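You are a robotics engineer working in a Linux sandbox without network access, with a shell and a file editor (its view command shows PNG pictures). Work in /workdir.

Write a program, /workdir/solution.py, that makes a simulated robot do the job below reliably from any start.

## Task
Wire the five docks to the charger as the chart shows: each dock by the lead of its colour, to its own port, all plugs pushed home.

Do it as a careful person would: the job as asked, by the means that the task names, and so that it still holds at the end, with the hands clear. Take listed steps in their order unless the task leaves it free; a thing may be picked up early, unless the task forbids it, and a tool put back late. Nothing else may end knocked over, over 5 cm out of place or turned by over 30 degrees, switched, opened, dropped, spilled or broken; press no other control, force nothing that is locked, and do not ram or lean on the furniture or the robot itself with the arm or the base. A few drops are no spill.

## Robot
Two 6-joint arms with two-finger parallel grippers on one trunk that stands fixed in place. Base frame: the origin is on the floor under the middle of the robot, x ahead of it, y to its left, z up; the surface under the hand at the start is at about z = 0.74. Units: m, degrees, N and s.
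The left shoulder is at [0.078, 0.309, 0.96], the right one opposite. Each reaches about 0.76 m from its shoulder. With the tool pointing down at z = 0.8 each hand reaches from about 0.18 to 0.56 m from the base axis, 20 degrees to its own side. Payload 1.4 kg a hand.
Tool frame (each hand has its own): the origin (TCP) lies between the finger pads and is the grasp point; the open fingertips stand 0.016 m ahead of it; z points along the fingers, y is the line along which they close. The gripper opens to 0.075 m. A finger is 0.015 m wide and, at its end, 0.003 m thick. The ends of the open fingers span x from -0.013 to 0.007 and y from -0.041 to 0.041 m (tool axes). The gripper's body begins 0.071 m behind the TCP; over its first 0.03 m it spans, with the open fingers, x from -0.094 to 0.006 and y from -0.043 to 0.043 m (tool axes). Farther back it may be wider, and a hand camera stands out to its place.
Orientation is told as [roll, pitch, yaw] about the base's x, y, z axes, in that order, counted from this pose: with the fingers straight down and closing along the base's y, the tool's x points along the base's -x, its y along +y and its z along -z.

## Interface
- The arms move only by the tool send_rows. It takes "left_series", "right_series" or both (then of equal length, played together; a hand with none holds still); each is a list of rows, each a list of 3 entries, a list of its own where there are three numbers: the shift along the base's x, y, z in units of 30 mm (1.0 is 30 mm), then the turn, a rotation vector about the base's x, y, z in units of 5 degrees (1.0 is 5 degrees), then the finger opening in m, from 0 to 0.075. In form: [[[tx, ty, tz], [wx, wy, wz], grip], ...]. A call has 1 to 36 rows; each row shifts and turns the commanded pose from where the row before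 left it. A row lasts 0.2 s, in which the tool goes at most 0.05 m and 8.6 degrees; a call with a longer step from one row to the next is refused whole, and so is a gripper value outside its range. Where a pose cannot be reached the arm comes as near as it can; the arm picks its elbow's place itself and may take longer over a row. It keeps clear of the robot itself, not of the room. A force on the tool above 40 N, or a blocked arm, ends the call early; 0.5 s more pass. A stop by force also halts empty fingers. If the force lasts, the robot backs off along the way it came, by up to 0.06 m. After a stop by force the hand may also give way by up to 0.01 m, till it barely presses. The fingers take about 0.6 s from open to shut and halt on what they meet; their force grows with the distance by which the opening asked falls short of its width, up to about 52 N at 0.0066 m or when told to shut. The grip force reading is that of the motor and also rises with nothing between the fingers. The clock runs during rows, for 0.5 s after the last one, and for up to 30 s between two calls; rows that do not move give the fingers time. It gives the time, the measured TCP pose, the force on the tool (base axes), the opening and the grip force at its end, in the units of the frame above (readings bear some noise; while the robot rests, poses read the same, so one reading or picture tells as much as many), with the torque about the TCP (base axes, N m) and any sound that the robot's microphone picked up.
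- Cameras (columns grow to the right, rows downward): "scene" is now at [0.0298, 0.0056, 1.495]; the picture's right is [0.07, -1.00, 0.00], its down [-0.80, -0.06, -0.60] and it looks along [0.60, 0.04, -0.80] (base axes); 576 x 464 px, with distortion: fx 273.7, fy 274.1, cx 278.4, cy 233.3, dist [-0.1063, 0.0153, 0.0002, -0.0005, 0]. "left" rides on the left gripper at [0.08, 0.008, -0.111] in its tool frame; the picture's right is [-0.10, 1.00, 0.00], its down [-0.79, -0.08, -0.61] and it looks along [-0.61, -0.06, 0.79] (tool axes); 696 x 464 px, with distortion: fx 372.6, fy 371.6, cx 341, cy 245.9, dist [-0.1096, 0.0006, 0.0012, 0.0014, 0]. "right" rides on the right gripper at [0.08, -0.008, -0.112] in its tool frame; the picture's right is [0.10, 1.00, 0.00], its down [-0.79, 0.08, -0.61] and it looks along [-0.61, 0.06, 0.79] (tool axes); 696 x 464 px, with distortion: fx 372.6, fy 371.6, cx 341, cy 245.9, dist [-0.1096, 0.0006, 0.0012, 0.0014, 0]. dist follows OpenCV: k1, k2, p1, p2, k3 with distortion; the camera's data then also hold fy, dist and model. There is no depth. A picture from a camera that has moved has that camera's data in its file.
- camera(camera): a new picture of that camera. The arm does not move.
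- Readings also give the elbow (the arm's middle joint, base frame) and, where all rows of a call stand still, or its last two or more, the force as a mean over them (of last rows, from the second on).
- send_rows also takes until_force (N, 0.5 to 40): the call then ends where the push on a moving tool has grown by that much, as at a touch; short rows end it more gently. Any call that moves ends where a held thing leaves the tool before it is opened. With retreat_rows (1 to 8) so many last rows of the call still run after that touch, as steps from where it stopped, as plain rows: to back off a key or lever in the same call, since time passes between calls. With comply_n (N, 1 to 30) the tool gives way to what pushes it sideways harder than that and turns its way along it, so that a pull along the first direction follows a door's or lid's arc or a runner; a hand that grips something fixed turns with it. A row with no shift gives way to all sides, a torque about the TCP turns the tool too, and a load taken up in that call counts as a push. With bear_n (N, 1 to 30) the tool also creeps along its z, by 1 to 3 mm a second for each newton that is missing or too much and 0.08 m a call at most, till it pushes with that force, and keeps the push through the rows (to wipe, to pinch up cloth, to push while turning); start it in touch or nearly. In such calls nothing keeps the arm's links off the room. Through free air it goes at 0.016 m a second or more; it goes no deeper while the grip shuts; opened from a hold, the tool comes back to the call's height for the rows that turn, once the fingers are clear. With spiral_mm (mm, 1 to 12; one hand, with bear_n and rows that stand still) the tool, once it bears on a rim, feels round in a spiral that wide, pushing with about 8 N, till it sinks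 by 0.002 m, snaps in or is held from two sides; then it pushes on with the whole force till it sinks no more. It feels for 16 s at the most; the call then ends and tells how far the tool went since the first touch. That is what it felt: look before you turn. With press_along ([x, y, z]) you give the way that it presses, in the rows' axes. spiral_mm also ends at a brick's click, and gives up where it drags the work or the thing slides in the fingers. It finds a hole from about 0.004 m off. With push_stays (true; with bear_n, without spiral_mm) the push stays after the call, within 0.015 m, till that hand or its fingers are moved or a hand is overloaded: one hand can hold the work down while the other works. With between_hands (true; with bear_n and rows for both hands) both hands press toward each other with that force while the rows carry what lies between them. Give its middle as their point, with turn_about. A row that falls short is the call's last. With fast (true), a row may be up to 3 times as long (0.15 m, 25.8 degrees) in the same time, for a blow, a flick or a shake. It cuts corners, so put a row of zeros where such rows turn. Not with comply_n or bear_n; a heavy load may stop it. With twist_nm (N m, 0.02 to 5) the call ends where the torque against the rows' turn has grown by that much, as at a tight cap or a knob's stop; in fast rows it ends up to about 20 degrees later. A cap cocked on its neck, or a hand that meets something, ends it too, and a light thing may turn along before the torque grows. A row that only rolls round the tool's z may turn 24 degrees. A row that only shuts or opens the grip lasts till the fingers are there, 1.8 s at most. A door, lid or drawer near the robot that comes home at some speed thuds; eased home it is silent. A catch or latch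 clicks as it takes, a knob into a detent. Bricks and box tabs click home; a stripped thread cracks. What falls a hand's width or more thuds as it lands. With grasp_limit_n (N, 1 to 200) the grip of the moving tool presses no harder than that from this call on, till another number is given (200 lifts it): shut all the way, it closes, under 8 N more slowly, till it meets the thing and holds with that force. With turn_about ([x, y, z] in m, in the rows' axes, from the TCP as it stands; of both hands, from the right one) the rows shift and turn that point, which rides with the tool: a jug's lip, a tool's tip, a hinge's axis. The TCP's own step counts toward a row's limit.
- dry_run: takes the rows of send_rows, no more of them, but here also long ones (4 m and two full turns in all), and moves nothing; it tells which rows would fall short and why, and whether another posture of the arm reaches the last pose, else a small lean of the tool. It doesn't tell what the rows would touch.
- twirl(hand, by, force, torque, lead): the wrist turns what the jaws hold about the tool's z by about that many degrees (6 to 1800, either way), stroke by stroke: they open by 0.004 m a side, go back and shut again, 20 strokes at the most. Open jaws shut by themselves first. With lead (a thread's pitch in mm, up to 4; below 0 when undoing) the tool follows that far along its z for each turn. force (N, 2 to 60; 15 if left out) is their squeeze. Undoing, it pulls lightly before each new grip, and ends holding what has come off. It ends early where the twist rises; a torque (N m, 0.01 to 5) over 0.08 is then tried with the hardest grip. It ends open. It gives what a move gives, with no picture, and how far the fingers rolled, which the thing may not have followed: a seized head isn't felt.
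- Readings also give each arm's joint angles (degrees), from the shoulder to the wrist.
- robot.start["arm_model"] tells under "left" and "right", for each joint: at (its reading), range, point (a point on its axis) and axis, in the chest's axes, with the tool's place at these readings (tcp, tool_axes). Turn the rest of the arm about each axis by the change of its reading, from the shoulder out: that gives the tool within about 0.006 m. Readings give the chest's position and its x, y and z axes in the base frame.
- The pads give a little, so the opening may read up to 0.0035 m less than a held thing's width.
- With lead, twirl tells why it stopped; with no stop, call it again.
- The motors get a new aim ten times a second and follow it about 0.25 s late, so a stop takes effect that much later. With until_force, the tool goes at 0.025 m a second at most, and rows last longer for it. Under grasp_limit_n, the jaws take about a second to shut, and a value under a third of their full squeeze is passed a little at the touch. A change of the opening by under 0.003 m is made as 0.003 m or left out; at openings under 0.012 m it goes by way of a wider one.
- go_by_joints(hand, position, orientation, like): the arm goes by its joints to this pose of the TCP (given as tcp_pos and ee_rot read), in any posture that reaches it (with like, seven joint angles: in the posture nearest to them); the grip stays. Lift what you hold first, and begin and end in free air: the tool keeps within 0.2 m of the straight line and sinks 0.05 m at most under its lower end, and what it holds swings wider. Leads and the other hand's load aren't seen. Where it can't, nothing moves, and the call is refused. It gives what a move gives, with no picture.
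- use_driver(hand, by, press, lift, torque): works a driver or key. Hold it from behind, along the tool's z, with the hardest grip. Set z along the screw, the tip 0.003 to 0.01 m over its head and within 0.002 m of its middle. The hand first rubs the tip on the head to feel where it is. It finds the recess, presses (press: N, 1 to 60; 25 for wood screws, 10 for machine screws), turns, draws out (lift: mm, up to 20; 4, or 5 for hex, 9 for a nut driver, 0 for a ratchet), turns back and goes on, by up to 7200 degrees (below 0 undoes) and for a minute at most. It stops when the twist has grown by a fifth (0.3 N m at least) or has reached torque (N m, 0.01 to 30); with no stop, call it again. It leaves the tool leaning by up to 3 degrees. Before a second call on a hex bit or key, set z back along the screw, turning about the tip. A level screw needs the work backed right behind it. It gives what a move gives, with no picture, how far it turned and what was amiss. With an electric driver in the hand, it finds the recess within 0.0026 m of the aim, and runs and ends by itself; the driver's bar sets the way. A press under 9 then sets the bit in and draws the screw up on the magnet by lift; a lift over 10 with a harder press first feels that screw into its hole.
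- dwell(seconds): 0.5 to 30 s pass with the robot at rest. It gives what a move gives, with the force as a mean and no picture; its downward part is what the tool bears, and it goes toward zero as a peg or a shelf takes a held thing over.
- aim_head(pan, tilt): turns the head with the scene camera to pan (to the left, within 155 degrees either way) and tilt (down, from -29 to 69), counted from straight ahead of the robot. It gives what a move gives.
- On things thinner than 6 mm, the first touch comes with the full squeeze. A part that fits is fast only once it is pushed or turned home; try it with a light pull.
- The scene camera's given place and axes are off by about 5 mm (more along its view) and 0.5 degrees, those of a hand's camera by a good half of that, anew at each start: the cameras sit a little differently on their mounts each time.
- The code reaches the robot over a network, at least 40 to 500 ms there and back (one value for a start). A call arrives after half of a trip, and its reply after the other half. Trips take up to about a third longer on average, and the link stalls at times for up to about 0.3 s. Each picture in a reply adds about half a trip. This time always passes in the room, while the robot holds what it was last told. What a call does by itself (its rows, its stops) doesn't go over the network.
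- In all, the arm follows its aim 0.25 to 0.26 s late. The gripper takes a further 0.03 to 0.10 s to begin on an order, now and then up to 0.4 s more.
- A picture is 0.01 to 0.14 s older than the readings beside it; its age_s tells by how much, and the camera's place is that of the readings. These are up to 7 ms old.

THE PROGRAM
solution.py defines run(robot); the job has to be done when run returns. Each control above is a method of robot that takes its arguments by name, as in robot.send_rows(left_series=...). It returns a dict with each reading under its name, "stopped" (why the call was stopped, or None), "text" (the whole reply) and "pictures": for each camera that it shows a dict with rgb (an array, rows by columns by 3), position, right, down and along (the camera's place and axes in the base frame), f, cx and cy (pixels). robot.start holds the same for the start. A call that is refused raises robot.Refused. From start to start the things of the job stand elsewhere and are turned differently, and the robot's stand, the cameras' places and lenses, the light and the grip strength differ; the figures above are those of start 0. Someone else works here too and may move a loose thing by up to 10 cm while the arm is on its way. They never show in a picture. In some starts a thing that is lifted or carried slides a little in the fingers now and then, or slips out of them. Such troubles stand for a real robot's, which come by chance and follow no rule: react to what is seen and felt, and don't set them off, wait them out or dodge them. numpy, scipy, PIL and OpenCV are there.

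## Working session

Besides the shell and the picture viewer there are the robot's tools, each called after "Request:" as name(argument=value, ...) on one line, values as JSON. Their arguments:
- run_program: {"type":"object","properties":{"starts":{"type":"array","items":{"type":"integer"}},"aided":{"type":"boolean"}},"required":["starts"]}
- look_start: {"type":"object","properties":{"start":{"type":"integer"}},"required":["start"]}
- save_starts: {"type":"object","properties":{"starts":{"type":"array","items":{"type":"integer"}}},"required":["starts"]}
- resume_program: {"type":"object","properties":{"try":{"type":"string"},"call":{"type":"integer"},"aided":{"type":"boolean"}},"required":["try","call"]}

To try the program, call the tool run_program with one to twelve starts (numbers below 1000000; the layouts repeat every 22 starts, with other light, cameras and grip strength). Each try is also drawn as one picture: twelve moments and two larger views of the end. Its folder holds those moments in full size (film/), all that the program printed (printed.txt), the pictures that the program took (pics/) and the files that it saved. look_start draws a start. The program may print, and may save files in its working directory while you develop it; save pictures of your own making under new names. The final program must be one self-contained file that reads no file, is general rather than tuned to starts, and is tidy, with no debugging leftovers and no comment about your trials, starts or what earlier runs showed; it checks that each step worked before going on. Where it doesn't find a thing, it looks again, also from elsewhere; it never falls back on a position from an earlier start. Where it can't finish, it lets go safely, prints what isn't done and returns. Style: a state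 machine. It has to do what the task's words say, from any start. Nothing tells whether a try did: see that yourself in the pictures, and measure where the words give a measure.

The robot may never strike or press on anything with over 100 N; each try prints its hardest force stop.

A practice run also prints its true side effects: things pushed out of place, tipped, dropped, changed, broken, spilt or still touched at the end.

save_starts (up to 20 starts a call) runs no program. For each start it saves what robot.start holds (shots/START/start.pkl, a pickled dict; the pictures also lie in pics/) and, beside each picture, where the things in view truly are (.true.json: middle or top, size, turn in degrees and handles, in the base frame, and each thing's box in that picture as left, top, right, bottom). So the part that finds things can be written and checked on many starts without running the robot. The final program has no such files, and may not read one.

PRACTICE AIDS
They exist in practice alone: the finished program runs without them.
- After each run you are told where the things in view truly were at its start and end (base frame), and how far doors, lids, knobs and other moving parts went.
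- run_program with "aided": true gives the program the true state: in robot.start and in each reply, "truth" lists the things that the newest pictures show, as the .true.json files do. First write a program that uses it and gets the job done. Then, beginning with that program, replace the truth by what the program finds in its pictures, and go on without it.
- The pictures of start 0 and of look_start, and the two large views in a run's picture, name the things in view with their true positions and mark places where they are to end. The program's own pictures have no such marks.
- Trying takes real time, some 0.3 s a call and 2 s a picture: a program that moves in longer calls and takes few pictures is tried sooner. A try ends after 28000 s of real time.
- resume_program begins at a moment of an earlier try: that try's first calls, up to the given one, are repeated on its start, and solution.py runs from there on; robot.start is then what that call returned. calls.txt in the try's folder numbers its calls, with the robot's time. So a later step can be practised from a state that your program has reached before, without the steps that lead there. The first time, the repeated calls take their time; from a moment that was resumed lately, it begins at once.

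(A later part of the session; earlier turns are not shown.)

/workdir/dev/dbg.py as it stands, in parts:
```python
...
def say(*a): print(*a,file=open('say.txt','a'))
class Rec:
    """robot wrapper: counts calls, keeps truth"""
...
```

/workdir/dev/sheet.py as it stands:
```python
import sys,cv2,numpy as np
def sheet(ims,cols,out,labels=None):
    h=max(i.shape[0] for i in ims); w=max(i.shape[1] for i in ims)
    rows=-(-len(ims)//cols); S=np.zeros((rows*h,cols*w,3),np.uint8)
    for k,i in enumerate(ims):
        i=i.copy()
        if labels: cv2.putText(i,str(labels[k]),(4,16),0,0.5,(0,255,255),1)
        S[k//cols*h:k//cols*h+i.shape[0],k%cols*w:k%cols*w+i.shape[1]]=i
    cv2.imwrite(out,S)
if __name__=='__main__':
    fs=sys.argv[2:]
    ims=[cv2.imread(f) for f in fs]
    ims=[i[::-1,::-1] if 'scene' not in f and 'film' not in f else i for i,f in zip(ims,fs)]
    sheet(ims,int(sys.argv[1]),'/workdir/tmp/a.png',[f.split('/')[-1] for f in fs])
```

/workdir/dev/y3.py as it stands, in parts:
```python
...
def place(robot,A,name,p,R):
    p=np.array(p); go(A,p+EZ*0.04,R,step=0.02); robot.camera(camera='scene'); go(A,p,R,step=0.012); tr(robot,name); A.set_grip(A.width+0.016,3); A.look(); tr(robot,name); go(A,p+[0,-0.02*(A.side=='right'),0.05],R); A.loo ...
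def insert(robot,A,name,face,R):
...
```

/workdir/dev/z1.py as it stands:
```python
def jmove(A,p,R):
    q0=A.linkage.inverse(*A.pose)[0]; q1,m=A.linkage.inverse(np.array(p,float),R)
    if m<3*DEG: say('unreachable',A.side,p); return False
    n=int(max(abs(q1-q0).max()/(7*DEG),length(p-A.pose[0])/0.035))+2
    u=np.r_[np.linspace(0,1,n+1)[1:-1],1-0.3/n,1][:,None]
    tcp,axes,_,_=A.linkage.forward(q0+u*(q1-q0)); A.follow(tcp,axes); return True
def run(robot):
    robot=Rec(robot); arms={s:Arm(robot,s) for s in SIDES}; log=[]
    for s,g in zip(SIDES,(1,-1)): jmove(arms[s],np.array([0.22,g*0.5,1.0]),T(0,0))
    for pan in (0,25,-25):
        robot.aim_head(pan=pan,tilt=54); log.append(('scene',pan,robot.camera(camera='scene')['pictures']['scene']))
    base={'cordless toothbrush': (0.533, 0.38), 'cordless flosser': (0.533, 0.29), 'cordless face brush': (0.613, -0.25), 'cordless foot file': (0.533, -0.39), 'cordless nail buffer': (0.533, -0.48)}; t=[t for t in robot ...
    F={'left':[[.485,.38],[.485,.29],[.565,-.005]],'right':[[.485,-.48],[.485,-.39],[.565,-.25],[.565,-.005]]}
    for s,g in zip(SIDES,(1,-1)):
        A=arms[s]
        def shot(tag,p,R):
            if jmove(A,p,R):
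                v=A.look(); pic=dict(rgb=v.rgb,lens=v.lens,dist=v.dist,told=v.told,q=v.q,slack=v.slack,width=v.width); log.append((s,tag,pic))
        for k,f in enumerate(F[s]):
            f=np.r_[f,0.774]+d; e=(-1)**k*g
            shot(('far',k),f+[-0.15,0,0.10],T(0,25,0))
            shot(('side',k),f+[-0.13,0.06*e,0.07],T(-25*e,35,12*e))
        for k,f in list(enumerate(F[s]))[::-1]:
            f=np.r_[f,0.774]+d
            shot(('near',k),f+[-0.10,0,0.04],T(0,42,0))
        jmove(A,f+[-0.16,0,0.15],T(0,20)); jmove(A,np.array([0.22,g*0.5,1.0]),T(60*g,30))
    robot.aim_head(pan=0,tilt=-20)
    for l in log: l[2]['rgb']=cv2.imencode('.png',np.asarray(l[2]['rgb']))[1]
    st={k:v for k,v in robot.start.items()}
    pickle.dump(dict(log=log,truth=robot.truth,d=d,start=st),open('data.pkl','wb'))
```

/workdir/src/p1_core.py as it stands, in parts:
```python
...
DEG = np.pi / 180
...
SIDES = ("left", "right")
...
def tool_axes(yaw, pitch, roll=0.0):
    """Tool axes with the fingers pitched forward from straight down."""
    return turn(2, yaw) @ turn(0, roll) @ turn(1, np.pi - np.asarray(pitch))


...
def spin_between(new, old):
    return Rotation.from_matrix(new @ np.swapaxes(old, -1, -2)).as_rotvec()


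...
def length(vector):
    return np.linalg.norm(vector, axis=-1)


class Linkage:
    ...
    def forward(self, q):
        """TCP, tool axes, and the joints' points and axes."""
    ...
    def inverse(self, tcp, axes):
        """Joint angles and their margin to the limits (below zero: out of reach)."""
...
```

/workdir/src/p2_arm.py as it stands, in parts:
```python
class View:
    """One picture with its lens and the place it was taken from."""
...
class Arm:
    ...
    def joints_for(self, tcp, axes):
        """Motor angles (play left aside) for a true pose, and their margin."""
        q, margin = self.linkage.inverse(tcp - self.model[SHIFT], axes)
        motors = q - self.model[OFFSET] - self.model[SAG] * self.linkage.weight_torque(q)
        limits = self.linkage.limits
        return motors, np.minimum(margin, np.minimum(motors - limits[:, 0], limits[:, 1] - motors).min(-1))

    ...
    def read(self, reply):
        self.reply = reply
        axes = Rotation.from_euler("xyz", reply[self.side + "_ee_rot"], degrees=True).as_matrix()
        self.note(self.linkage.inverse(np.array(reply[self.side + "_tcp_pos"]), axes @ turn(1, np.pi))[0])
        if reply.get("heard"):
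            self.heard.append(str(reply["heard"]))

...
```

Request:
run_program(starts=[1,2,3,4,6,8,9,10,13,17], aided=true)

```text
start 1: the program ran to its end; ended at 91 s after 55 calls; force stops 0; side effects: none; picture: runs/024_start1/film.png
truly, at the start (base frame, m): blue lead middle [0.378, -0.005, 0.742]; blue flat plug middle [0.368, 0.24, 0.745], turned 2.0 degrees; blue small plug middle [0.388, -0.251, 0.745], turned -178.0 degrees; green lead middle [0.285, -0.116, 0.742]; green flat plug middle [0.306, 0.128, 0.745], turned -3.0 degrees; green small plug middle [0.27, -0.36, 0.745], turned 175.0 degrees; pink lead middle [0.44, -0.035, 0.742]; pink flat plug middle [0.448, 0.211, 0.745], turned -2.0 degrees; pink small plug middle [0.433, -0.281, 0.745], turned 178.0 degrees; yellow lead middle [0.292, -0.004, 0.743]; yellow flat plug middle [0.274, 0.235, 0.745], turned -3.0 degrees; yellow small plug middle [0.313, -0.243, 0.745], turned 180.0 degrees; red lead middle [0.349, -0.084, 0.742]; red flat plug middle [0.349, 0.162, 0.745], turned 0.0 degrees; red small plug middle [0.349, -0.329, 0.745], turned -180.0 degrees; cordless flosser middle [0.483, 0.29, 0.881], turned -90.0 degrees
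truly, at the end (base frame, m): blue lead middle [0.378, -0.005, 0.742]; blue flat plug middle [0.368, 0.24, 0.745], turned 2.0 degrees; pink lead middle [0.44, -0.035, 0.742]; pink flat plug middle [0.448, 0.211, 0.745], turned -2.0 degrees; yellow flat plug middle [0.274, 0.235, 0.745], turned -3.0 degrees; red lead middle [0.349, -0.084, 0.742]; red flat plug middle [0.349, 0.162, 0.745], turned 0.0 degrees; cordless nail buffer middle [0.483, -0.48, 0.861], turned -90.0 degrees; cordless foot file middle [0.483, -0.39, 0.86], turned -90.0 degrees; cordless toothbrush middle [0.483, 0.38, 0.883], turned -90.0 degrees; cordless flosser middle [0.483, 0.29, 0.881], turned -90.0 degrees

start 2: the program ran to its end; ended at 83 s after 51 calls; force stops 0; side effects: none; picture: runs/024_start2/film.png
truly, at the start (base frame, m): blue lead middle [0.498, 0.06, 0.742]; blue flat plug middle [0.543, 0.302, 0.745], turned -5.0 degrees; blue small plug middle [0.452, -0.183, 0.745], turned 171.0 degrees; green lead middle [0.326, 0.146, 0.742]; green flat plug middle [0.32, 0.392, 0.745], turned 1.0 degrees; green small plug middle [0.332, -0.099, 0.745], turned -179.0 degrees; pink lead middle [0.502, 0.096, 0.743]; pink flat plug middle [0.473, 0.335, 0.745], turned 5.0 degrees; pink small plug middle [0.516, -0.142, 0.745], turned 174.0 degrees; yellow lead middle [0.365, 0.18, 0.742]; yellow flat plug middle [0.359, 0.426, 0.745], turned 1.0 degrees; yellow small plug middle [0.371, -0.066, 0.745], turned -179.0 degrees; red lead middle [0.41, 0.11, 0.742]; red flat plug middle [0.409, 0.356, 0.745], turned 0.0 degrees; red small plug middle [0.41, -0.135, 0.745], turned -180.0 degrees; cordless flosser middle [0.533, 0.44, 0.881], turned -90.0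 degrees
truly, at the end (base frame, m): blue lead middle [0.498, 0.06, 0.742]; blue flat plug middle [0.543, 0.302, 0.745], turned -5.0 degrees; green flat plug middle [0.32, 0.392, 0.745], turned 1.0 degrees; pink lead middle [0.502, 0.096, 0.743]; pink flat plug middle [0.473, 0.335, 0.745], turned 5.0 degrees; yellow lead middle [0.365, 0.18, 0.742]; yellow flat plug middle [0.359, 0.426, 0.745], turned 1.0 degrees; red lead middle [0.41, 0.11, 0.742]; red flat plug middle [0.409, 0.356, 0.745], turned 0.0 degrees; cordless toothbrush middle [0.533, 0.53, 0.883], turned -90.0 degrees; cordless flosser middle [0.533, 0.44, 0.881], turned -90.0 degrees

start 3: the program ran to its end; ended at 98 s after 55 calls; force stops 0; side effects: none; picture: runs/024_start3/film.png
truly, at the start (base frame, m): blue lead middle [0.387, 0.136, 0.742]; blue flat plug middle [0.378, 0.382, 0.745], turned 2.0 degrees; blue small plug middle [0.394, -0.11, 0.745], turned -178.0 degrees; green lead middle [0.294, -0.012, 0.742]; green flat plug middle [0.288, 0.234, 0.745], turned 2.0 degrees; green small plug middle [0.301, -0.256, 0.745], turned -178.0 degrees; pink lead middle [0.442, 0.018, 0.742]; pink flat plug middle [0.457, 0.264, 0.745], turned -3.0 degrees; pink small plug middle [0.427, -0.227, 0.745], turned 177.0 degrees; yellow lead middle [0.363, 0.132, 0.745]; yellow flat plug middle [0.33, 0.368, 0.745], turned 6.0 degrees; yellow small plug middle [0.336, -0.096, 0.746], turned 162.0 degrees; red lead middle [0.361, -0.041, 0.742]; red flat plug middle [0.361, 0.197, 0.745], turned -3.0 degrees; red small plug middle [0.375, -0.28, 0.745], turned -178.0 degrees; cordless flosser middle [0.483, 0.39, 0.881], turned -90.0 degrees
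truly, at the end (base frame, m): blue lead middle [0.387, 0.136, 0.742]; blue flat plug middle [0.378, 0.382, 0.745], turned 2.0 degrees; pink lead middle [0.442, 0.018, 0.742]; pink flat plug middle [0.457, 0.264, 0.745], turned -3.0 degrees; yellow lead middle [0.363, 0.132, 0.745]; yellow flat plug middle [0.33, 0.368, 0.745], turned 6.0 degrees; red flat plug middle [0.361, 0.197, 0.745], turned -3.0 degrees; cordless toothbrush middle [0.483, 0.48, 0.883], turned -90.0 degrees; cordless flosser middle [0.483, 0.39, 0.881], turned -90.0 degrees; cordless nail buffer middle [0.483, -0.38, 0.861], turned -90.0 degrees

start 4: the program ran to its end; ended at 87 s after 55 calls; force stops 0; side effects: none; picture: runs/024_start4/film.png
truly, at the start (base frame, m): blue lead middle [0.358, -0.039, 0.742]; blue flat plug middle [0.354, 0.207, 0.745], turned 1.0 degrees; blue small plug middle [0.361, -0.285, 0.745], turned -179.0 degrees; green lead middle [0.263, -0.189, 0.742]; green flat plug middle [0.237, 0.055, 0.745], turned 7.0 degrees; green small plug middle [0.287, -0.433, 0.745], turned -176.0 degrees; pink lead middle [0.43, -0.059, 0.742]; pink flat plug middle [0.456, 0.186, 0.745], turned -6.0 degrees; pink small plug middle [0.404, -0.303, 0.745], turned 174.0 degrees; yellow lead middle [0.3, -0.113, 0.745]; yellow flat plug middle [0.286, 0.13, 0.745], turned 16.0 degrees; yellow small plug middle [0.268, -0.355, 0.745], turned 176.0 degrees; red lead middle [0.284, -0.009, 0.742]; red flat plug middle [0.235, 0.229, 0.745], turned 10.0 degrees; red small plug middle [0.328, -0.246, 0.745], turned -170.0 degrees; cordless face brush middle [0.513, -0.25, 0.865], turned -90.0 degrees
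truly, at the end (base frame, m): blue lead middle [0.358, -0.039, 0.742]; blue flat plug middle [0.354, 0.207, 0.745], turned 1.0 degrees; green small plug middle [0.287, -0.433, 0.745], turned -176.0 degrees; pink lead middle [0.43, -0.059, 0.742]; pink flat plug middle [0.456, 0.186, 0.745], turned -6.0 degrees; pink small plug middle [0.404, -0.303, 0.745], turned 174.0 degrees; cordless nail buffer middle [0.433, -0.48, 0.861], turned -90.0 degrees; cordless toothbrush middle [0.433, 0.38, 0.883], turned -90.0 degrees; cordless foot file middle [0.433, -0.39, 0.86], turned -90.0 degrees; cordless flosser middle [0.433, 0.29, 0.881], turned -90.0 degrees; cordless face brush middle [0.513, -0.25, 0.865], turned -90.0 degrees

start 6: the program ran to its end; ended at 95 s after 55 calls; force stops 0; side effects: none; picture: runs/024_start6/film.png
truly, at the start (base frame, m): blue lead middle [0.431, -0.095, 0.742]; blue flat plug middle [0.485, 0.142, 0.745], turned -10.0 degrees; blue small plug middle [0.38, -0.334, 0.745], turned 168.0 degrees; green lead middle [0.273, 0.021, 0.742]; green flat plug middle [0.276, 0.266, 0.745], turned -1.0 degrees; green small plug middle [0.27, -0.224, 0.745], turned 179.0 degrees; pink lead middle [0.503, 0.057, 0.742]; pink flat plug middle [0.559, 0.295, 0.745], turned -15.0 degrees; pink small plug middle [0.472, -0.187, 0.745], turned 176.0 degrees; yellow lead middle [0.317, 0.089, 0.742]; yellow flat plug middle [0.295, 0.334, 0.745], turned 5.0 degrees; yellow small plug middle [0.339, -0.157, 0.745], turned -175.0 degrees; red lead middle [0.433, -0.002, 0.744]; red flat plug middle [0.474, 0.234, 0.745], turned -11.0 degrees; red small plug middle [0.415, -0.243, 0.747], turned 173.0 degrees; cordless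 flosser middle [0.483, 0.34, 0.881], turned -90.0 degrees
truly, at the end (base frame, m): blue lead middle [0.431, -0.095, 0.742]; blue flat plug middle [0.485, 0.142, 0.745], turned -10.0 degrees; green flat plug middle [0.276, 0.266, 0.745], turned -1.0 degrees; pink lead middle [0.503, 0.057, 0.742]; yellow lead middle [0.317, 0.089, 0.742]; yellow flat plug middle [0.295, 0.334, 0.745], turned 5.0 degrees; red lead middle [0.433, -0.002, 0.744]; red flat plug middle [0.474, 0.234, 0.745], turned -11.0 degrees; cordless toothbrush middle [0.483, 0.43, 0.883], turned -90.0 degrees; cordless nail buffer middle [0.483, -0.43, 0.861], turned -90.0 degrees; cordless flosser middle [0.483, 0.34, 0.881], turned -90.0 degrees

start 8: the program ran to its end; ended at 84 s after 53 calls; force stops 0; side effects: none; picture: runs/024_start8/film.png
truly, at the start (base frame, m): blue lead middle [0.406, 0.111, 0.742]; blue flat plug middle [0.403, 0.357, 0.745], turned 1.0 degrees; blue small plug middle [0.409, -0.135, 0.745], turned -179.0 degrees; green lead middle [0.32, 0.006, 0.742]; green flat plug middle [0.265, 0.243, 0.745], turned 23.0 degrees; green small plug middle [0.35, -0.236, 0.745], turned -172.0 degrees; pink lead middle [0.462, 0.104, 0.742]; pink flat plug middle [0.465, 0.35, 0.745], turned -1.0 degrees; pink small plug middle [0.459, -0.142, 0.745], turned 179.0 degrees; yellow lead middle [0.319, 0.126, 0.743]; yellow flat plug middle [0.301, 0.368, 0.745], turned 11.0 degrees; yellow small plug middle [0.324, -0.118, 0.745], turned -180.0 degrees; red lead middle [0.362, 0.105, 0.742]; red flat plug middle [0.364, 0.351, 0.745], turned 0.0 degrees; red small plug middle [0.361, -0.14, 0.745], turned 180.0 degrees; cordless foot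 file middle [0.483, -0.24, 0.86], turned -90.0 degrees
truly, at the end (base frame, m): blue lead middle [0.406, 0.111, 0.742]; blue flat plug middle [0.403, 0.357, 0.745], turned 1.0 degrees; pink lead middle [0.462, 0.104, 0.742]; pink flat plug middle [0.465, 0.35, 0.745], turned -1.0 degrees; yellow flat plug middle [0.301, 0.368, 0.745], turned 11.0 degrees; red lead middle [0.362, 0.105, 0.742]; red flat plug middle [0.364, 0.351, 0.745], turned 0.0 degrees; cordless toothbrush middle [0.483, 0.53, 0.883], turned -90.0 degrees; cordless nail buffer middle [0.483, -0.33, 0.861], turned -90.0 degrees

start 9: the program ran to its end; ended at 113 s after 55 calls; force stops 0; side effects: none; picture: runs/024_start9/film.png
truly, at the start (base frame, m): blue lead middle [0.33, 0.121, 0.742]; blue flat plug middle [0.291, 0.364, 0.745], turned 8.0 degrees; blue small plug middle [0.369, -0.121, 0.745], turned -171.0 degrees; green lead middle [0.251, 0.069, 0.743]; green flat plug middle [0.246, 0.314, 0.745], turned -1.0 degrees; green small plug middle [0.218, -0.166, 0.745], turned 157.0 degrees; pink lead middle [0.383, -0.025, 0.742]; pink flat plug middle [0.379, 0.221, 0.745], turned 1.0 degrees; pink small plug middle [0.386, -0.271, 0.745], turned -179.0 degrees; yellow lead middle [0.243, -0.028, 0.742]; yellow flat plug middle [0.222, 0.215, 0.745], turned 4.0 degrees; yellow small plug middle [0.261, -0.272, 0.745], turned -180.0 degrees; red lead middle [0.319, -0.027, 0.743]; red flat plug middle [0.329, 0.219, 0.746], turned -4.0 degrees; red small plug middle [0.319, -0.272, 0.745], turned -179.0 degrees; cordless face brush middle [0.513, -0.2, 0.865], turned -90.0 degrees
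truly, at the end (base frame, m): blue lead middle [0.33, 0.121, 0.742]; blue flat plug middle [0.291, 0.364, 0.745], turned 8.0 degrees; blue small plug middle [0.369, -0.121, 0.745], turned -171.0 degrees; green lead middle [0.251, 0.069, 0.743]; green flat plug middle [0.246, 0.314, 0.745], turned -1.0 degrees; pink lead middle [0.383, -0.025, 0.742]; pink flat plug middle [0.379, 0.221, 0.745], turned 1.0 degrees; pink small plug middle [0.386, -0.271, 0.745], turned -179.0 degrees; yellow lead middle [0.243, -0.028, 0.742]; yellow flat plug middle [0.222, 0.215, 0.745], turned 4.0 degrees; red lead middle [0.319, -0.027, 0.743]; red flat plug middle [0.329, 0.219, 0.746], turned -4.0 degrees; red small plug middle [0.319, -0.272, 0.745], turned -179.0 degrees; cordless toothbrush middle [0.433, 0.43, 0.883], turned -90.0 degrees; cordless nail buffer middle [0.433, -0.43, 0.861], turned -90.0 degrees; cordless foot file middle [0.433, -0.34, 0.86], turned -90.0 degrees

start 10: the program ran to its end; ended at 93 s after 55 calls; force stops 0; side effects: none; picture: runs/024_start10/film.png
truly, at the start (base frame, m): blue lead middle [0.436, 0.018, 0.742]; blue flat plug middle [0.421, 0.263, 0.745], turned 4.0 degrees; blue small plug middle [0.451, -0.228, 0.745], turned -176.0 degrees; green lead middle [0.328, -0.167, 0.742]; green flat plug middle [0.322, 0.079, 0.745], turned 1.0 degrees; green small plug middle [0.335, -0.411, 0.745], turned -179.0 degrees; pink lead middle [0.529, -0.111, 0.742]; pink flat plug middle [0.574, 0.131, 0.745], turned -11.0 degrees; pink small plug middle [0.484, -0.353, 0.745], turned 169.0 degrees; yellow lead middle [0.389, -0.047, 0.743]; yellow flat plug middle [0.389, 0.198, 0.745], turned -2.0 degrees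; yellow small plug middle [0.383, -0.291, 0.745], turned -179.0 degrees; red lead middle [0.399, -0.219, 0.743]; red flat plug middle [0.409, 0.016, 0.745], turned -5.0 degrees; red small plug middle [0.43, -0.457, 0.745], turned -176.0 degrees; cordless face brush middle [0.613, -0.3, 0.865], turned -90.0 degrees
truly, at the end (base frame, m): blue lead middle [0.436, 0.018, 0.742]; blue flat plug middle [0.421, 0.263, 0.745], turned 4.0 degrees; pink lead middle [0.529, -0.111, 0.742]; pink flat plug middle [0.574, 0.131, 0.745], turned -11.0 degrees; pink small plug middle [0.484, -0.353, 0.745], turned 169.0 degrees; yellow lead middle [0.389, -0.047, 0.743]; yellow flat plug middle [0.389, 0.198, 0.745], turned -2.0 degrees; red lead middle [0.399, -0.219, 0.743]; red small plug middle [0.43, -0.457, 0.745], turned -176.0 degrees; cordless nail buffer middle [0.533, -0.53, 0.861], turned -90.0 degrees; cordless foot file middle [0.533, -0.44, 0.86], turned -90.0 degrees; cordless toothbrush middle [0.533, 0.33, 0.883], turned -90.0 degrees; cordless flosser middle [0.533, 0.24, 0.881], turned -90.0 degrees

start 13: the program ran to its end; ended at 89 s after 55 calls; force stops 0; side effects: none; picture: runs/024_start13/film.png
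truly, at the start (base frame, m): blue lead middle [0.357, 0.033, 0.742]; blue flat plug middle [0.377, 0.277, 0.745], turned -4.0 degrees; blue small plug middle [0.349, -0.212, 0.745], turned 177.0 degrees; green lead middle [0.289, -0.055, 0.742]; green flat plug middle [0.28, 0.19, 0.745], turned 2.0 degrees; green small plug middle [0.298, -0.3, 0.745], turned -178.0 degrees; pink lead middle [0.485, -0.056, 0.742]; pink flat plug middle [0.482, 0.19, 0.745], turned 1.0 degrees; pink small plug middle [0.487, -0.302, 0.745], turned -179.0 degrees; yellow lead middle [0.331, -0.075, 0.743]; yellow flat plug middle [0.332, 0.17, 0.745], turned 0.0 degrees; yellow small plug middle [0.343, -0.319, 0.745], turned -172.0 degrees; red lead middle [0.334, -0.119, 0.744]; red flat plug middle [0.368, 0.123, 0.745], turned -4.0 degrees; red small plug middle [0.306, -0.362, 0.745], turned 176.0 degrees; cordless face brush middle [0.563, -0.25, 0.865], turned -90.0 degrees
truly, at the end (base frame, m): blue lead middle [0.357, 0.033, 0.742]; blue flat plug middle [0.377, 0.277, 0.745], turned -4.0 degrees; pink lead middle [0.485, -0.056, 0.742]; pink flat plug middle [0.482, 0.19, 0.745], turned 1.0 degrees; yellow flat plug middle [0.332, 0.17, 0.745], turned 0.0 degrees; red flat plug middle [0.368, 0.123, 0.745], turned -4.0 degrees; cordless nail buffer middle [0.483, -0.48, 0.861], turned -90.0 degrees; cordless foot file middle [0.483, -0.39, 0.86], turned -90.0 degrees; cordless toothbrush middle [0.483, 0.38, 0.883], turned -90.0 degrees; cordless flosser middle [0.483, 0.29, 0.881], turned -90.0 degrees

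start 17: the program ran to its end; ended at 88 s after 55 calls; force stops 0; side effects: none; picture: runs/024_start17/film.png
truly, at the start (base frame, m): blue lead middle [0.39, -0.038, 0.745]; blue flat plug middle [0.496, 0.161, 0.745], turned -39.0 degrees; blue small plug middle [0.395, -0.272, 0.745], turned -170.0 degrees; green lead middle [0.298, -0.006, 0.742]; green flat plug middle [0.293, 0.24, 0.745], turned 1.0 degrees; green small plug middle [0.303, -0.251, 0.745], turned -179.0 degrees; pink lead middle [0.429, 0.06, 0.742]; pink flat plug middle [0.422, 0.305, 0.745], turned 2.0 degrees; pink small plug middle [0.44, -0.186, 0.745], turned -178.0 degrees; yellow lead middle [0.33, 0.118, 0.742]; yellow flat plug middle [0.327, 0.364, 0.745], turned 1.0 degrees; yellow small plug middle [0.333, -0.128, 0.745], turned -179.0 degrees; red lead middle [0.365, 0.089, 0.742]; red flat plug middle [0.362, 0.335, 0.745], turned 1.0 degrees; red small plug middle [0.368, -0.156, 0.745], turned -179.0 degrees; cordless face brush middle [0.563, -0.15, 0.865], turned -90.0 degrees
truly, at the end (base frame, m): blue lead middle [0.39, -0.038, 0.745]; blue flat plug middle [0.496, 0.161, 0.745], turned -39.0 degrees; pink lead middle [0.429, 0.06, 0.742]; pink flat plug middle [0.422, 0.305, 0.745], turned 2.0 degrees; yellow lead middle [0.33, 0.118, 0.742]; yellow flat plug middle [0.327, 0.364, 0.745], turned 1.0 degrees; red lead middle [0.365, 0.089, 0.742]; red flat plug middle [0.362, 0.335, 0.745], turned 1.0 degrees; cordless toothbrush middle [0.483, 0.48, 0.883], turned -90.0 degrees; cordless nail buffer middle [0.483, -0.38, 0.861], turned -90.0 degrees; cordless flosser middle [0.483, 0.39, 0.881], turned -90.0 degrees
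```

```bash
cd /workdir && cat runs/024*/say.txt 2>/dev/null; cat > dev/data.py <<'EOF'
import pickle,sys,glob,os
for f in sorted(glob.glob('/workdir/src/p*.py')): exec(compile(open(f).read(),f,'exec'))
sys.path.insert(0,'/workdir/dev')
from sheet import sheet
np.set_printoptions(precision=4,suppress=True,linewidth=200)
LAY=pickle.load(open('/workdir/tmp/lay.pkl','rb'))
STARTS=[1,2,3,4,6,8,9,10,13,17]
class Fake:
    def __init__(s,start): s.start=start
def load(k):
    D=pickle.load(open(f'/workdir/runs/024_start{k}/data.pkl','rb')); out=dict(scene=[],left=[],right=[],d=D['d'],start=D['start'])
    out['arms']={s:Arm(Fake(D['start']),s) for s in SIDES}
    for s,tag,p in D['log']:
        p['rgb']=cv2.imdecode(p['rgb'],1)
        if s=='scene': v=View(p)
        else:
            v=View.__new__(View); v.__dict__.update(p); out['arms'][s].place(v)
        v.tag=tag; out[s].append(v)
    return out
def bgr(a): return np.ascontiguousarray(a[...,::-1])
EOF
python3 - <<'EOF'
exec(open('dev/data.py').read())
ims=[]
for k in STARTS[:9]:
    D=load(k); ims.append(bgr(D['scene'][0].rgb)[50:400]); print(k,D['scene'][0].lens[0,0],D['scene'][0].origin)
sheet(ims,3,'tmp/a.png',STARTS)
EOF
```

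```text
unreachable right [0.415 0.145 0.874]
unreachable right [0.435 0.205 0.844]
unreachable right [0.385 0.205 0.844]
1 282.0 [0.0292 0.     1.494 ]
2 306.9 [0.0292 0.0002 1.494 ]
3 317.4 [0.0293 0.     1.4941]
4 299.9 [ 0.0292 -0.0001  1.4941]
6 273.2 [ 0.0292 -0.      1.4941]
8 285.4 [0.0292 0.0001 1.4941]
9 332.2 [0.0292 0.0001 1.494 ]
10 275.4 [ 0.0293 -0.0001  1.4941]
13 349.5 [ 0.0291 -0.0001  1.4939]
```

View /workdir/tmp/a.png

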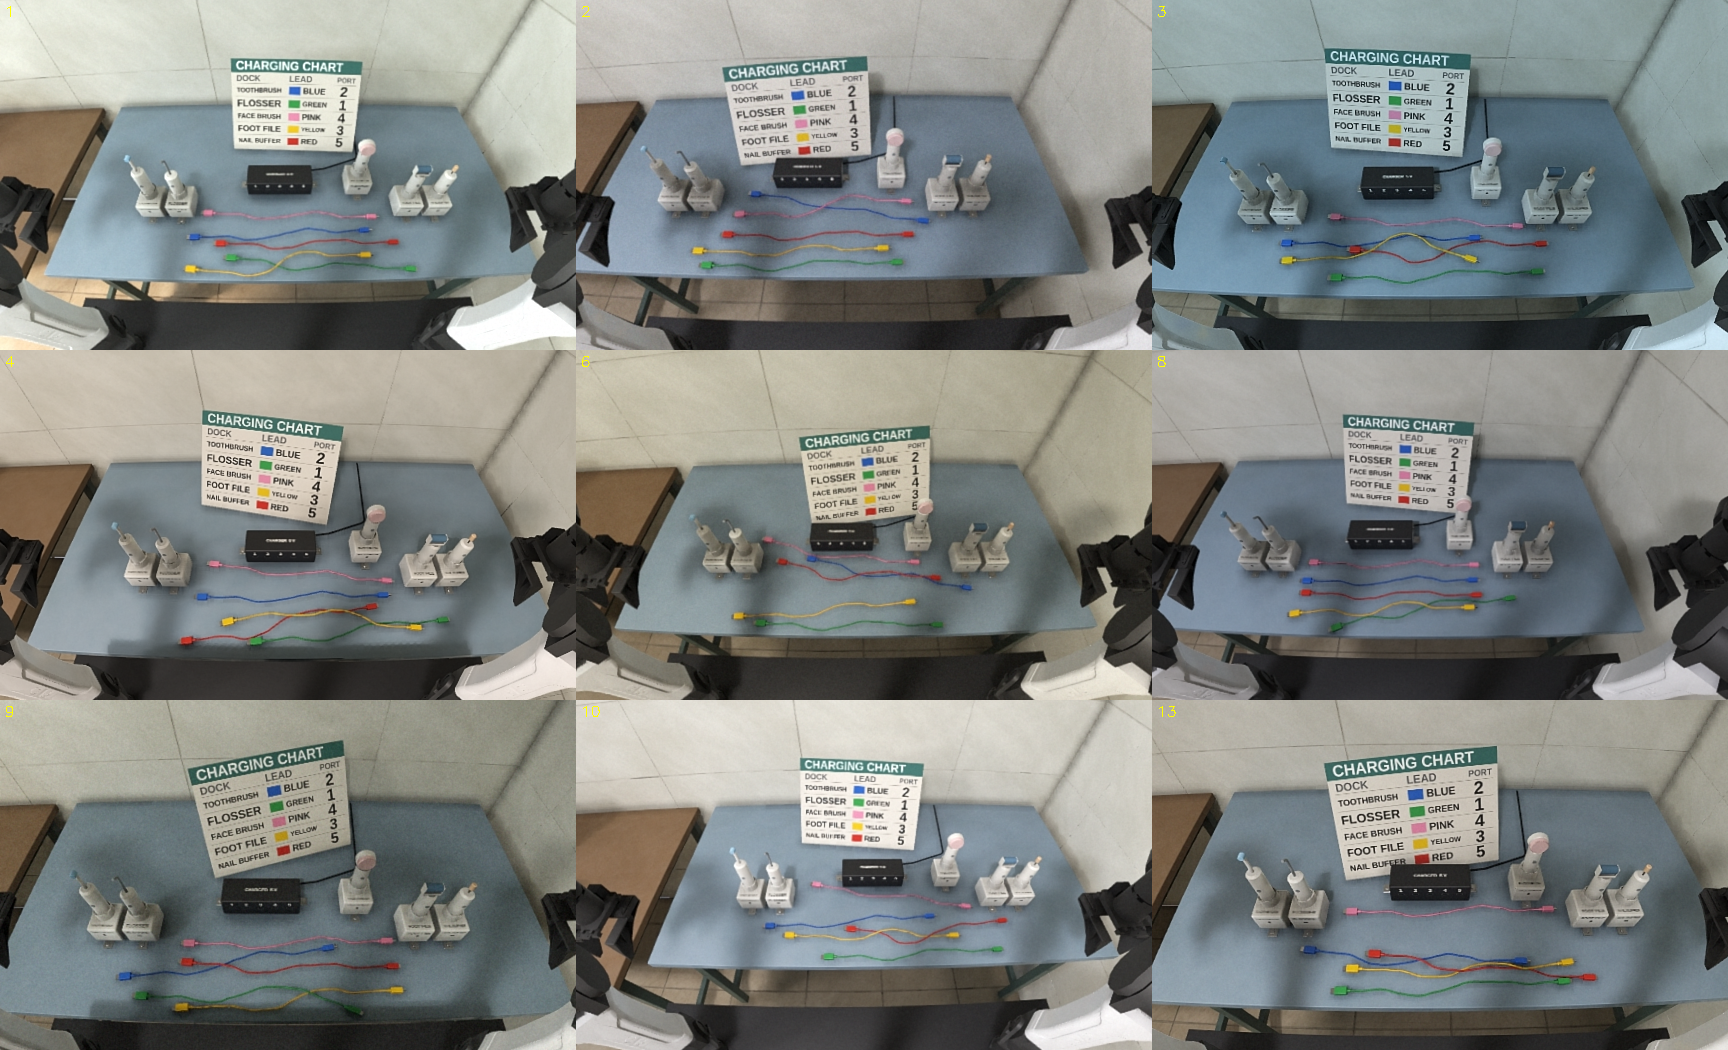

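```bash
cd /workdir && python3 - <<'EOF'
exec(open('dev/data.py').read())
ims=[];lab=[]
for k,s,idx in ((9,'right',(0,3,6,7,8,11)),(8,'left',(1,4,6))):
    D=load(k)
    for i in idx:
        v=D[s][i]; ims.append(cv2.resize(bgr(v.rgb)[::-1,::-1],None,fx=.8,fy=.8,interpolation=cv2.INTER_AREA)); lab.append((k,s,v.tag))
sheet(ims,3,'tmp/a.png',lab)
EOF
```

```text
(no output)
```

View /workdir/tmp/a.png

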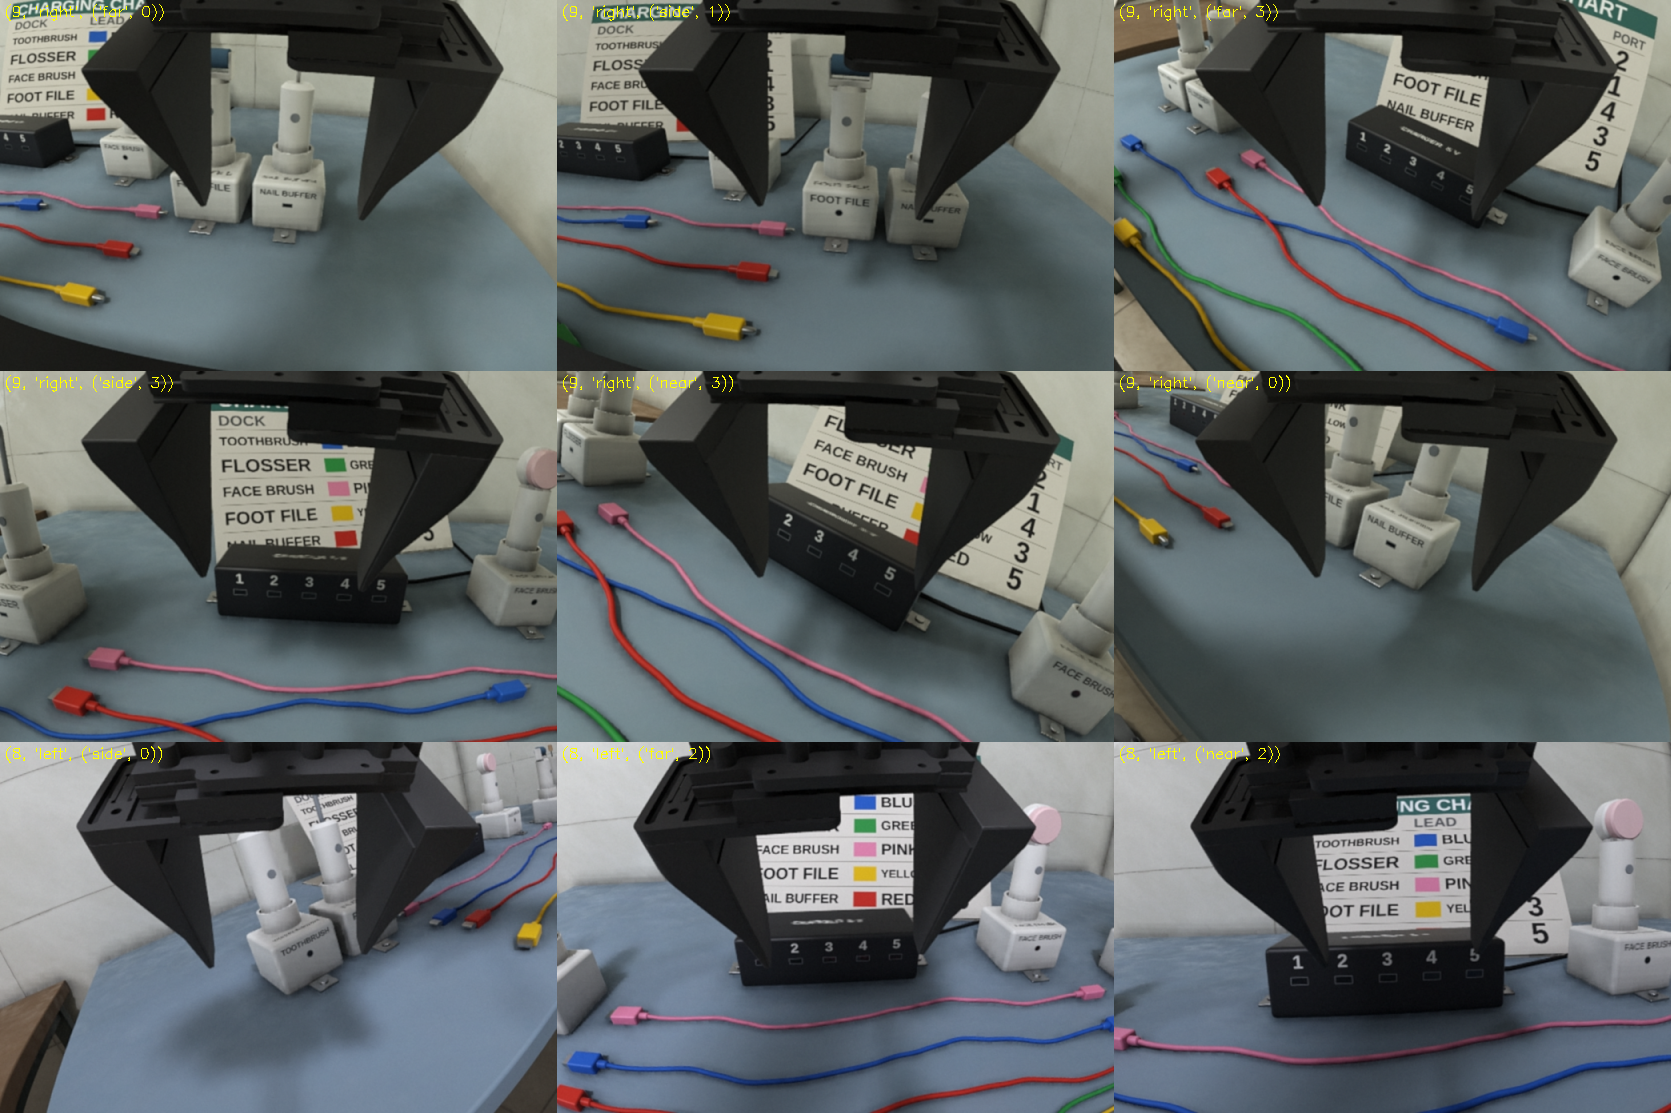

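```bash
cd /workdir && python3 - <<'EOF'
exec(open('dev/data.py').read())
F={'left':[[.485,.38],[.485,.29],[.565,-.005]],'right':[[.485,-.48],[.485,-.39],[.565,-.25],[.565,-.005]]}
T=lambda y,p,r=0: tool_axes(y*DEG,p*DEG,r*DEG)
for k in STARTS:
    D=load(k)
    for s,g in zip(SIDES,(1,-1)):
        A=D['arms'][s]
        for v in D[s]:
            t,i=v.tag; f=np.r_[F[s][i],.774]+D['d']; e=(-1)**i*g
            p,R={'far':(f+[-0.15,0,0.10],T(0,25)),'side':(f+[-0.13,0.06*e,0.07],T(-25*e,35,12*e)),'near':(f+[-0.10,0,0.04],T(0,42))}[t]
            ep=(v.tool[0]-p)*1e3; er=spin_between(v.tool[1],R)/DEG
            if length(ep)>5 or length(er)>2: print(k,s,v.tag,p,ep.round(0),er.round(0),'want',(A.joints_for(p,R)[0]/DEG).round(0),'got',(v.q/DEG).round(0))
EOF
cat runs/024_start9/calls.txt | sed -n 28,55p | cut -c1-150
```

```text
4 left ('far', 1) [0.235 0.29  0.874] [12. 32. -9.] [ 1. -1. -8.] want [ -4. -35. 139.  49.  88.  -4.] got [  9. -30. 140.  44.  96.  16.]
4 left ('side', 1) [0.255 0.23  0.844] [12. 32. -5.] [ 2. -2. -6.] want [-27. -32. 149.  30.  70. -50.] got [-13. -33. 153.  22.  79. -31.]
4 left ('far', 2) [ 0.315 -0.005  0.874] [ 5. 31. -8.] [ 2. -1. -7.] want [-54.  22.  87.  54.  70. -51.] got [-51.  18.  96.  47.  71. -40.]
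4 left ('side', 2) [0.335 0.055 0.844] [11. 34. -5.] [ 3. -1. -6.] want [-50.  14. 111.  24.  66. -15.] got [-45.  11. 117.  19.  69.  -4.]
4 left ('near', 2) [ 0.365 -0.005  0.814] [  2.  30. -10.] [ 5. -1. -6.] want [-53.  28.  99.  23.  57. -45.] got [-51.  26. 106.  15.  58. -34.]
4 left ('near', 1) [0.285 0.29  0.814] [31. 15. -1.] [ 3.  1. -6.] want [ -4. -21. 157.   1.  87.  -3.] got [  2. -10. 151.  -2.  92.   8.]
4 left ('near', 0) [0.285 0.38  0.814] [31. -3. -5.] [ 3.  3. -8.] want [ 29. -14. 153.   2. 109.  22.] got [ 23.  -4. 145.   3. 107.  27.]
4 right ('side', 1) [ 0.255 -0.33   0.844] [-11. -36.  16.] [-7.  8. 16.] want [-16. -37. 152.  28.  86.  15.] got [-25. -30. 142.  40.  80. -13.]
4 right ('far', 2) [ 0.315 -0.25   0.874] [ -8. -34.  17.] [-8.  7. 16.] want [ 13. -11. 125.  40.  95.  11.] got [  8. -10. 119.  51.  94. -10.]
4 right ('side', 2) [ 0.335 -0.31   0.844] [-12. -36.  18.] [-14.   5.  12.] want [ -1. -12. 140.  15.  84. -28.] got [ -4. -16. 136.  27.  88. -48.]
4 right ('far', 3) [ 0.315 -0.005  0.874] [-19. -38.  15.] [-8.  8. 16.] want [ 53.  21.  89.  53. 110.  50.] got [ 51.  18.  88.  63. 105.  32.]
4 right ('side', 3) [0.335 0.055 0.844] [-17. -29.  16.] [-7.  7. 16.] want [ 59.  31.  84.  48. 124.  83.] got [ 57.  25.  87.  50. 117.  64.]
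4 right ('near', 3) [ 0.365 -0.005  0.814] [-19. -37.   1.] [-13.   8.  12.] want [ 52.  27. 102.  21. 122.  44.] got [ 51.  25. 102.  31. 118.  29.]
4 right ('near', 2) [ 0.365 -0.25   0.814] [-11. -24.  18.] [-11.   6.  13.] want [ 12.   2. 140.  -5.  98.   9.] got [  9.  -3. 135.  12.  96.  -9.]
4 right ('near', 1) [ 0.285 -0.39   0.814] [-10. -25.  11.] [-11.   8.  13.] want [-32. -13. 152.   3.  69. -25.] got [-33. -14. 145.  18.  73. -45.]
4 right ('near', 0) [ 0.285 -0.48   0.814] [ -2. -21.  11.] [-11.   7.  14.] want [-51.   2. 137.  10.  59. -42.] got [-49.   3. 129.  23.  64. -61.]
8 left ('near', 1) [0.335 0.44  0.814] [3. 4. 1.] [ 1. -1. -0.] want [ 35.   4. 136.   2. 113.  28.] got [ 36.   4. 136.   2. 113.  29.]
9 left ('far', 1) [0.235 0.34  0.874] [5. 8. 0.] [ 0. -0. -2.] want [ 15. -33. 138.  49.  96.  14.] got [ 18. -31. 138.  48.  99.  19.]
9 left ('side', 1) [0.255 0.28  0.844] [-12.  65.  24.] [ 10.  11. -27.] want [ -7. -39. 152.  30.  81. -32.] got [ 17. -31. 139.  45.  98.  16.]
9 left ('far', 2) [0.315 0.045 0.874] [-22.  68.  23.] [ 10.  13. -27.] want [-49.  14.  98.  49.  71. -46.] got [-42.   9.  98.  63.  81. -13.]
9 left ('side', 2) [0.335 0.105 0.844] [-18.  62.  26.] [ 20.   8. -23.] want [-44.   6. 121.  20.  70. -10.] got [-40.  -1. 120.  38.  73.  20.]
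9 left ('near', 2) [0.365 0.045 0.814] [-17.  62.  22.] [ 17.  10. -22.] want [-48.  22. 111.  15.  60. -40.] got [-43.  14. 112.  29.  69. -10.]
9 left ('near', 1) [0.285 0.34  0.814] [-12.  66.  22.] [ 17.  11. -22.] want [ 15. -19. 156.   1. 100.  11.] got [ 28. -17. 142.  25. 103.  51.]
9 left ('near', 0) [0.285 0.43  0.814] [-21.  53.  11.] [ 15.  13. -22.] want [ 42.  -6. 146.   5. 116.  33.] got [ 46.  -2. 132.  29. 111.  69.]
9 right ('far', 1) [ 0.235 -0.34   0.874] [ 5. -8. -3.] [ 0. -1.  2.] want [-15. -33. 138.  49.  84. -14.] got [-18. -30. 138.  47.  81. -19.]
9 right ('side', 1) [ 0.255 -0.28   0.844] [ -8. -65.  21.] [-10.  10.  26.] want [  7. -39. 152.  30.  99.  32.] got [-17. -30. 140.  43.  82. -15.]
9 right ('far', 2) [ 0.315 -0.2    0.874] [-11. -61.  18.] [-9. 11. 26.] want [ 24.  -7. 122.  41. 100.  22.] got [ 14.  -6. 115.  56.  94. -14.]
9 right ('side', 2) [ 0.335 -0.26   0.844] [ -9. -67.  21.] [-20.   8.  21.] want [ 12. -11. 139.  14.  92. -17.] got [  3. -13. 133.  32.  92. -52.]
9 right ('far', 3) [0.315 0.045 0.874] [-20. -65.  18.] [-10.  10.  26.] want [ 57.  29.  76.  59. 111.  54.] got [ 53.  23.  81.  66. 102.  24.]
9 right ('side', 3) [0.335 0.105 0.844] [-17. -50.  25.] [-9.  7. 26.] want [ 63.  41.  67.  57. 125.  87.] got [ 59.  29.  80.  52. 114.  55.]
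9 right ('near', 3) [0.365 0.045 0.814] [-16. -68.  11.] [-18.  10.  21.] want [ 57.  34.  89.  29. 124.  49.] got [ 52.  27.  94.  37. 116.  20.]
9 right ('near', 2) [ 0.365 -0.2    0.814] [ -8. -56.  23.] [-16.   9.  22.] want [ 24.   5. 136.  -2. 106.  18.] got [ 14.  -1. 130.  18.  97. -14.]
9 right ('near', 1) [ 0.285 -0.34   0.814] [ -7. -58.  17.] [-16.  11.  21.] want [-15. -19. 156.   1.  80. -11.] got [-26. -16. 143.  23.  77. -48.]
9 right ('near', 0) [ 0.285 -0.43   0.814] [-14. -48.  10.] [-15.  12.  23.] want [-42.  -6. 146.   5.  64. -33.] got [-44.  -2. 132.  27.  69. -68.]
10 left ('far', 2) [ 0.415 -0.055  0.874] [ 1. -3.  5.] [-1. -0. -0.] want [-48.  45.  51.  65.  72. -45.] got [-48.  44.  50.  65.  72. -45.]
10 right ('far', 3) [ 0.415 -0.055  0.874] [0. 2. 5.] [ 0. -0.  1.] want [ 37.  27.  81.  51. 105.  34.] got [ 37.  26.  80.  51. 105.  34.]
13 right ('near', 1) [ 0.335 -0.39   0.814] [-4.  2. -3.] [ 1.  1. -0.] want [-25.  -1. 143.  -2.  74. -19.] got [-25.  -1. 143.  -1.  74. -19.]
28 56.8 s send_rows
29 60.0 s send_rows
30 60.4 s camera
31 63.5 s send_rows
32 63.8 s camera
33 67.1 s send_rows
34 67.5 s camera
35 68.9 s send_rows
36 69.3 s camera
37 73.0 s send_rows
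38 73.4 s camera
39 77.1 s send_rows
40 77.5 s camera
41 83.2 s send_rows
42 83.5 s camera
43 87.6 s send_rows
44 88.0 s camera
45 91.3 s send_rows
46 91.7 s camera
47 95.2 s send_rows
48 95.5 s camera
49 98.8 s send_rows
50 99.2 s camera
51 102.1 s send_rows
52 102.5 s camera
53 106.2 s send_rows
54 110.7 s send_rows
55 112.9 s aim_head
```

```bash
cd /workdir && python3 - <<'EOF'
s=open('dev/z1.py').read()
s=s[:s.index('def run(')]+'''
def run(robot):
    robot=Rec(robot); A=Arm(robot,'left')
    jmove(A,np.array([0.33,0.31,0.9]),T(0,20))
    p0,R0,_,_=A.linkage.forward(A.command)
    rng=np.random.default_rng(0); out=[]
    for k in range(260):
        while True:
            p=np.array([rng.uniform(.15,.36),rng.uniform(.0,.6),rng.uniform(.75,1.0)]); a=(rng.uniform(-110,110),rng.uniform(-10,50),0); R=T(*a)
            q,m=A.linkage.inverse(p,R)
            if m>0: break
        r=robot.dry_run(left_series=[[((p-p0)/0.03).tolist(),(spin_between(R,R0)/DEG/5).tolist(),0.075]])
        out.append((p,a,q,r['text']))
        if k==0: say(r.keys())
    pickle.dump(out,open('dry.pkl','wb'))
    jmove(A,np.array([0.255,0.28,0.844]),T(25,35,-12)); say(A.reply['text']); say(A.reply.keys())
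    t,R=A.linkage.forward(A.q)[:2]
    r=robot.go_by_joints(hand='left',position=A.reply['left_tcp_pos'],orientation=A.reply['left_ee_rot'],like=A.reply['left_joint angles']); say(r['text'])
    robot.aim_head(pan=0,tilt=-20)
'''
open('dev/z2.py','w').write(s)
EOF
cat src/p1_core.py src/p2_arm.py dev/dbg.py dev/z2.py > solution.py
```

```text
(no output)
```

Request:
run_program(starts=[9], aided=true)

```text
start 9: the program ran to its end; ended at 109 s after 264 calls; force stops 0; side effects: none; picture: runs/025_start9/film.png
truly, at the start (base frame, m): blue lead middle [0.33, 0.121, 0.742]; blue flat plug middle [0.291, 0.364, 0.745], turned 8.0 degrees; blue small plug middle [0.369, -0.121, 0.745], turned -171.0 degrees; green lead middle [0.251, 0.069, 0.743]; green flat plug middle [0.246, 0.314, 0.745], turned -1.0 degrees; green small plug middle [0.218, -0.166, 0.745], turned 157.0 degrees; pink lead middle [0.383, -0.025, 0.742]; pink flat plug middle [0.379, 0.221, 0.745], turned 1.0 degrees; pink small plug middle [0.386, -0.271, 0.745], turned -179.0 degrees; yellow lead middle [0.243, -0.028, 0.742]; yellow flat plug middle [0.222, 0.215, 0.745], turned 4.0 degrees; yellow small plug middle [0.261, -0.272, 0.745], turned -180.0 degrees; red lead middle [0.319, -0.027, 0.743]; red flat plug middle [0.329, 0.219, 0.746], turned -4.0 degrees; red small plug middle [0.319, -0.272, 0.745], turned -179.0 degrees; cordless face brush middle [0.513, -0.2, 0.865], turned -90.0 degrees
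truly, at the end (base frame, m): blue lead middle [0.33, 0.121, 0.742]; blue flat plug middle [0.291, 0.364, 0.745], turned 8.0 degrees; blue small plug middle [0.369, -0.121, 0.745], turned -171.0 degrees; green lead middle [0.251, 0.069, 0.743]; green flat plug middle [0.246, 0.314, 0.745], turned -1.0 degrees; green small plug middle [0.218, -0.166, 0.745], turned 157.0 degrees; pink lead middle [0.383, -0.025, 0.742]; pink flat plug middle [0.379, 0.221, 0.745], turned 1.0 degrees; pink small plug middle [0.386, -0.271, 0.745], turned -179.0 degrees; yellow lead middle [0.243, -0.028, 0.742]; yellow flat plug middle [0.222, 0.215, 0.745], turned 4.0 degrees; yellow small plug middle [0.261, -0.272, 0.745], turned -180.0 degrees; red lead middle [0.319, -0.027, 0.743]; red flat plug middle [0.329, 0.219, 0.746], turned -4.0 degrees; red small plug middle [0.319, -0.272, 0.745], turned -179.0 degrees; cordless flosser middle [0.433, 0.34, 0.881], turned -90.0 degrees
```

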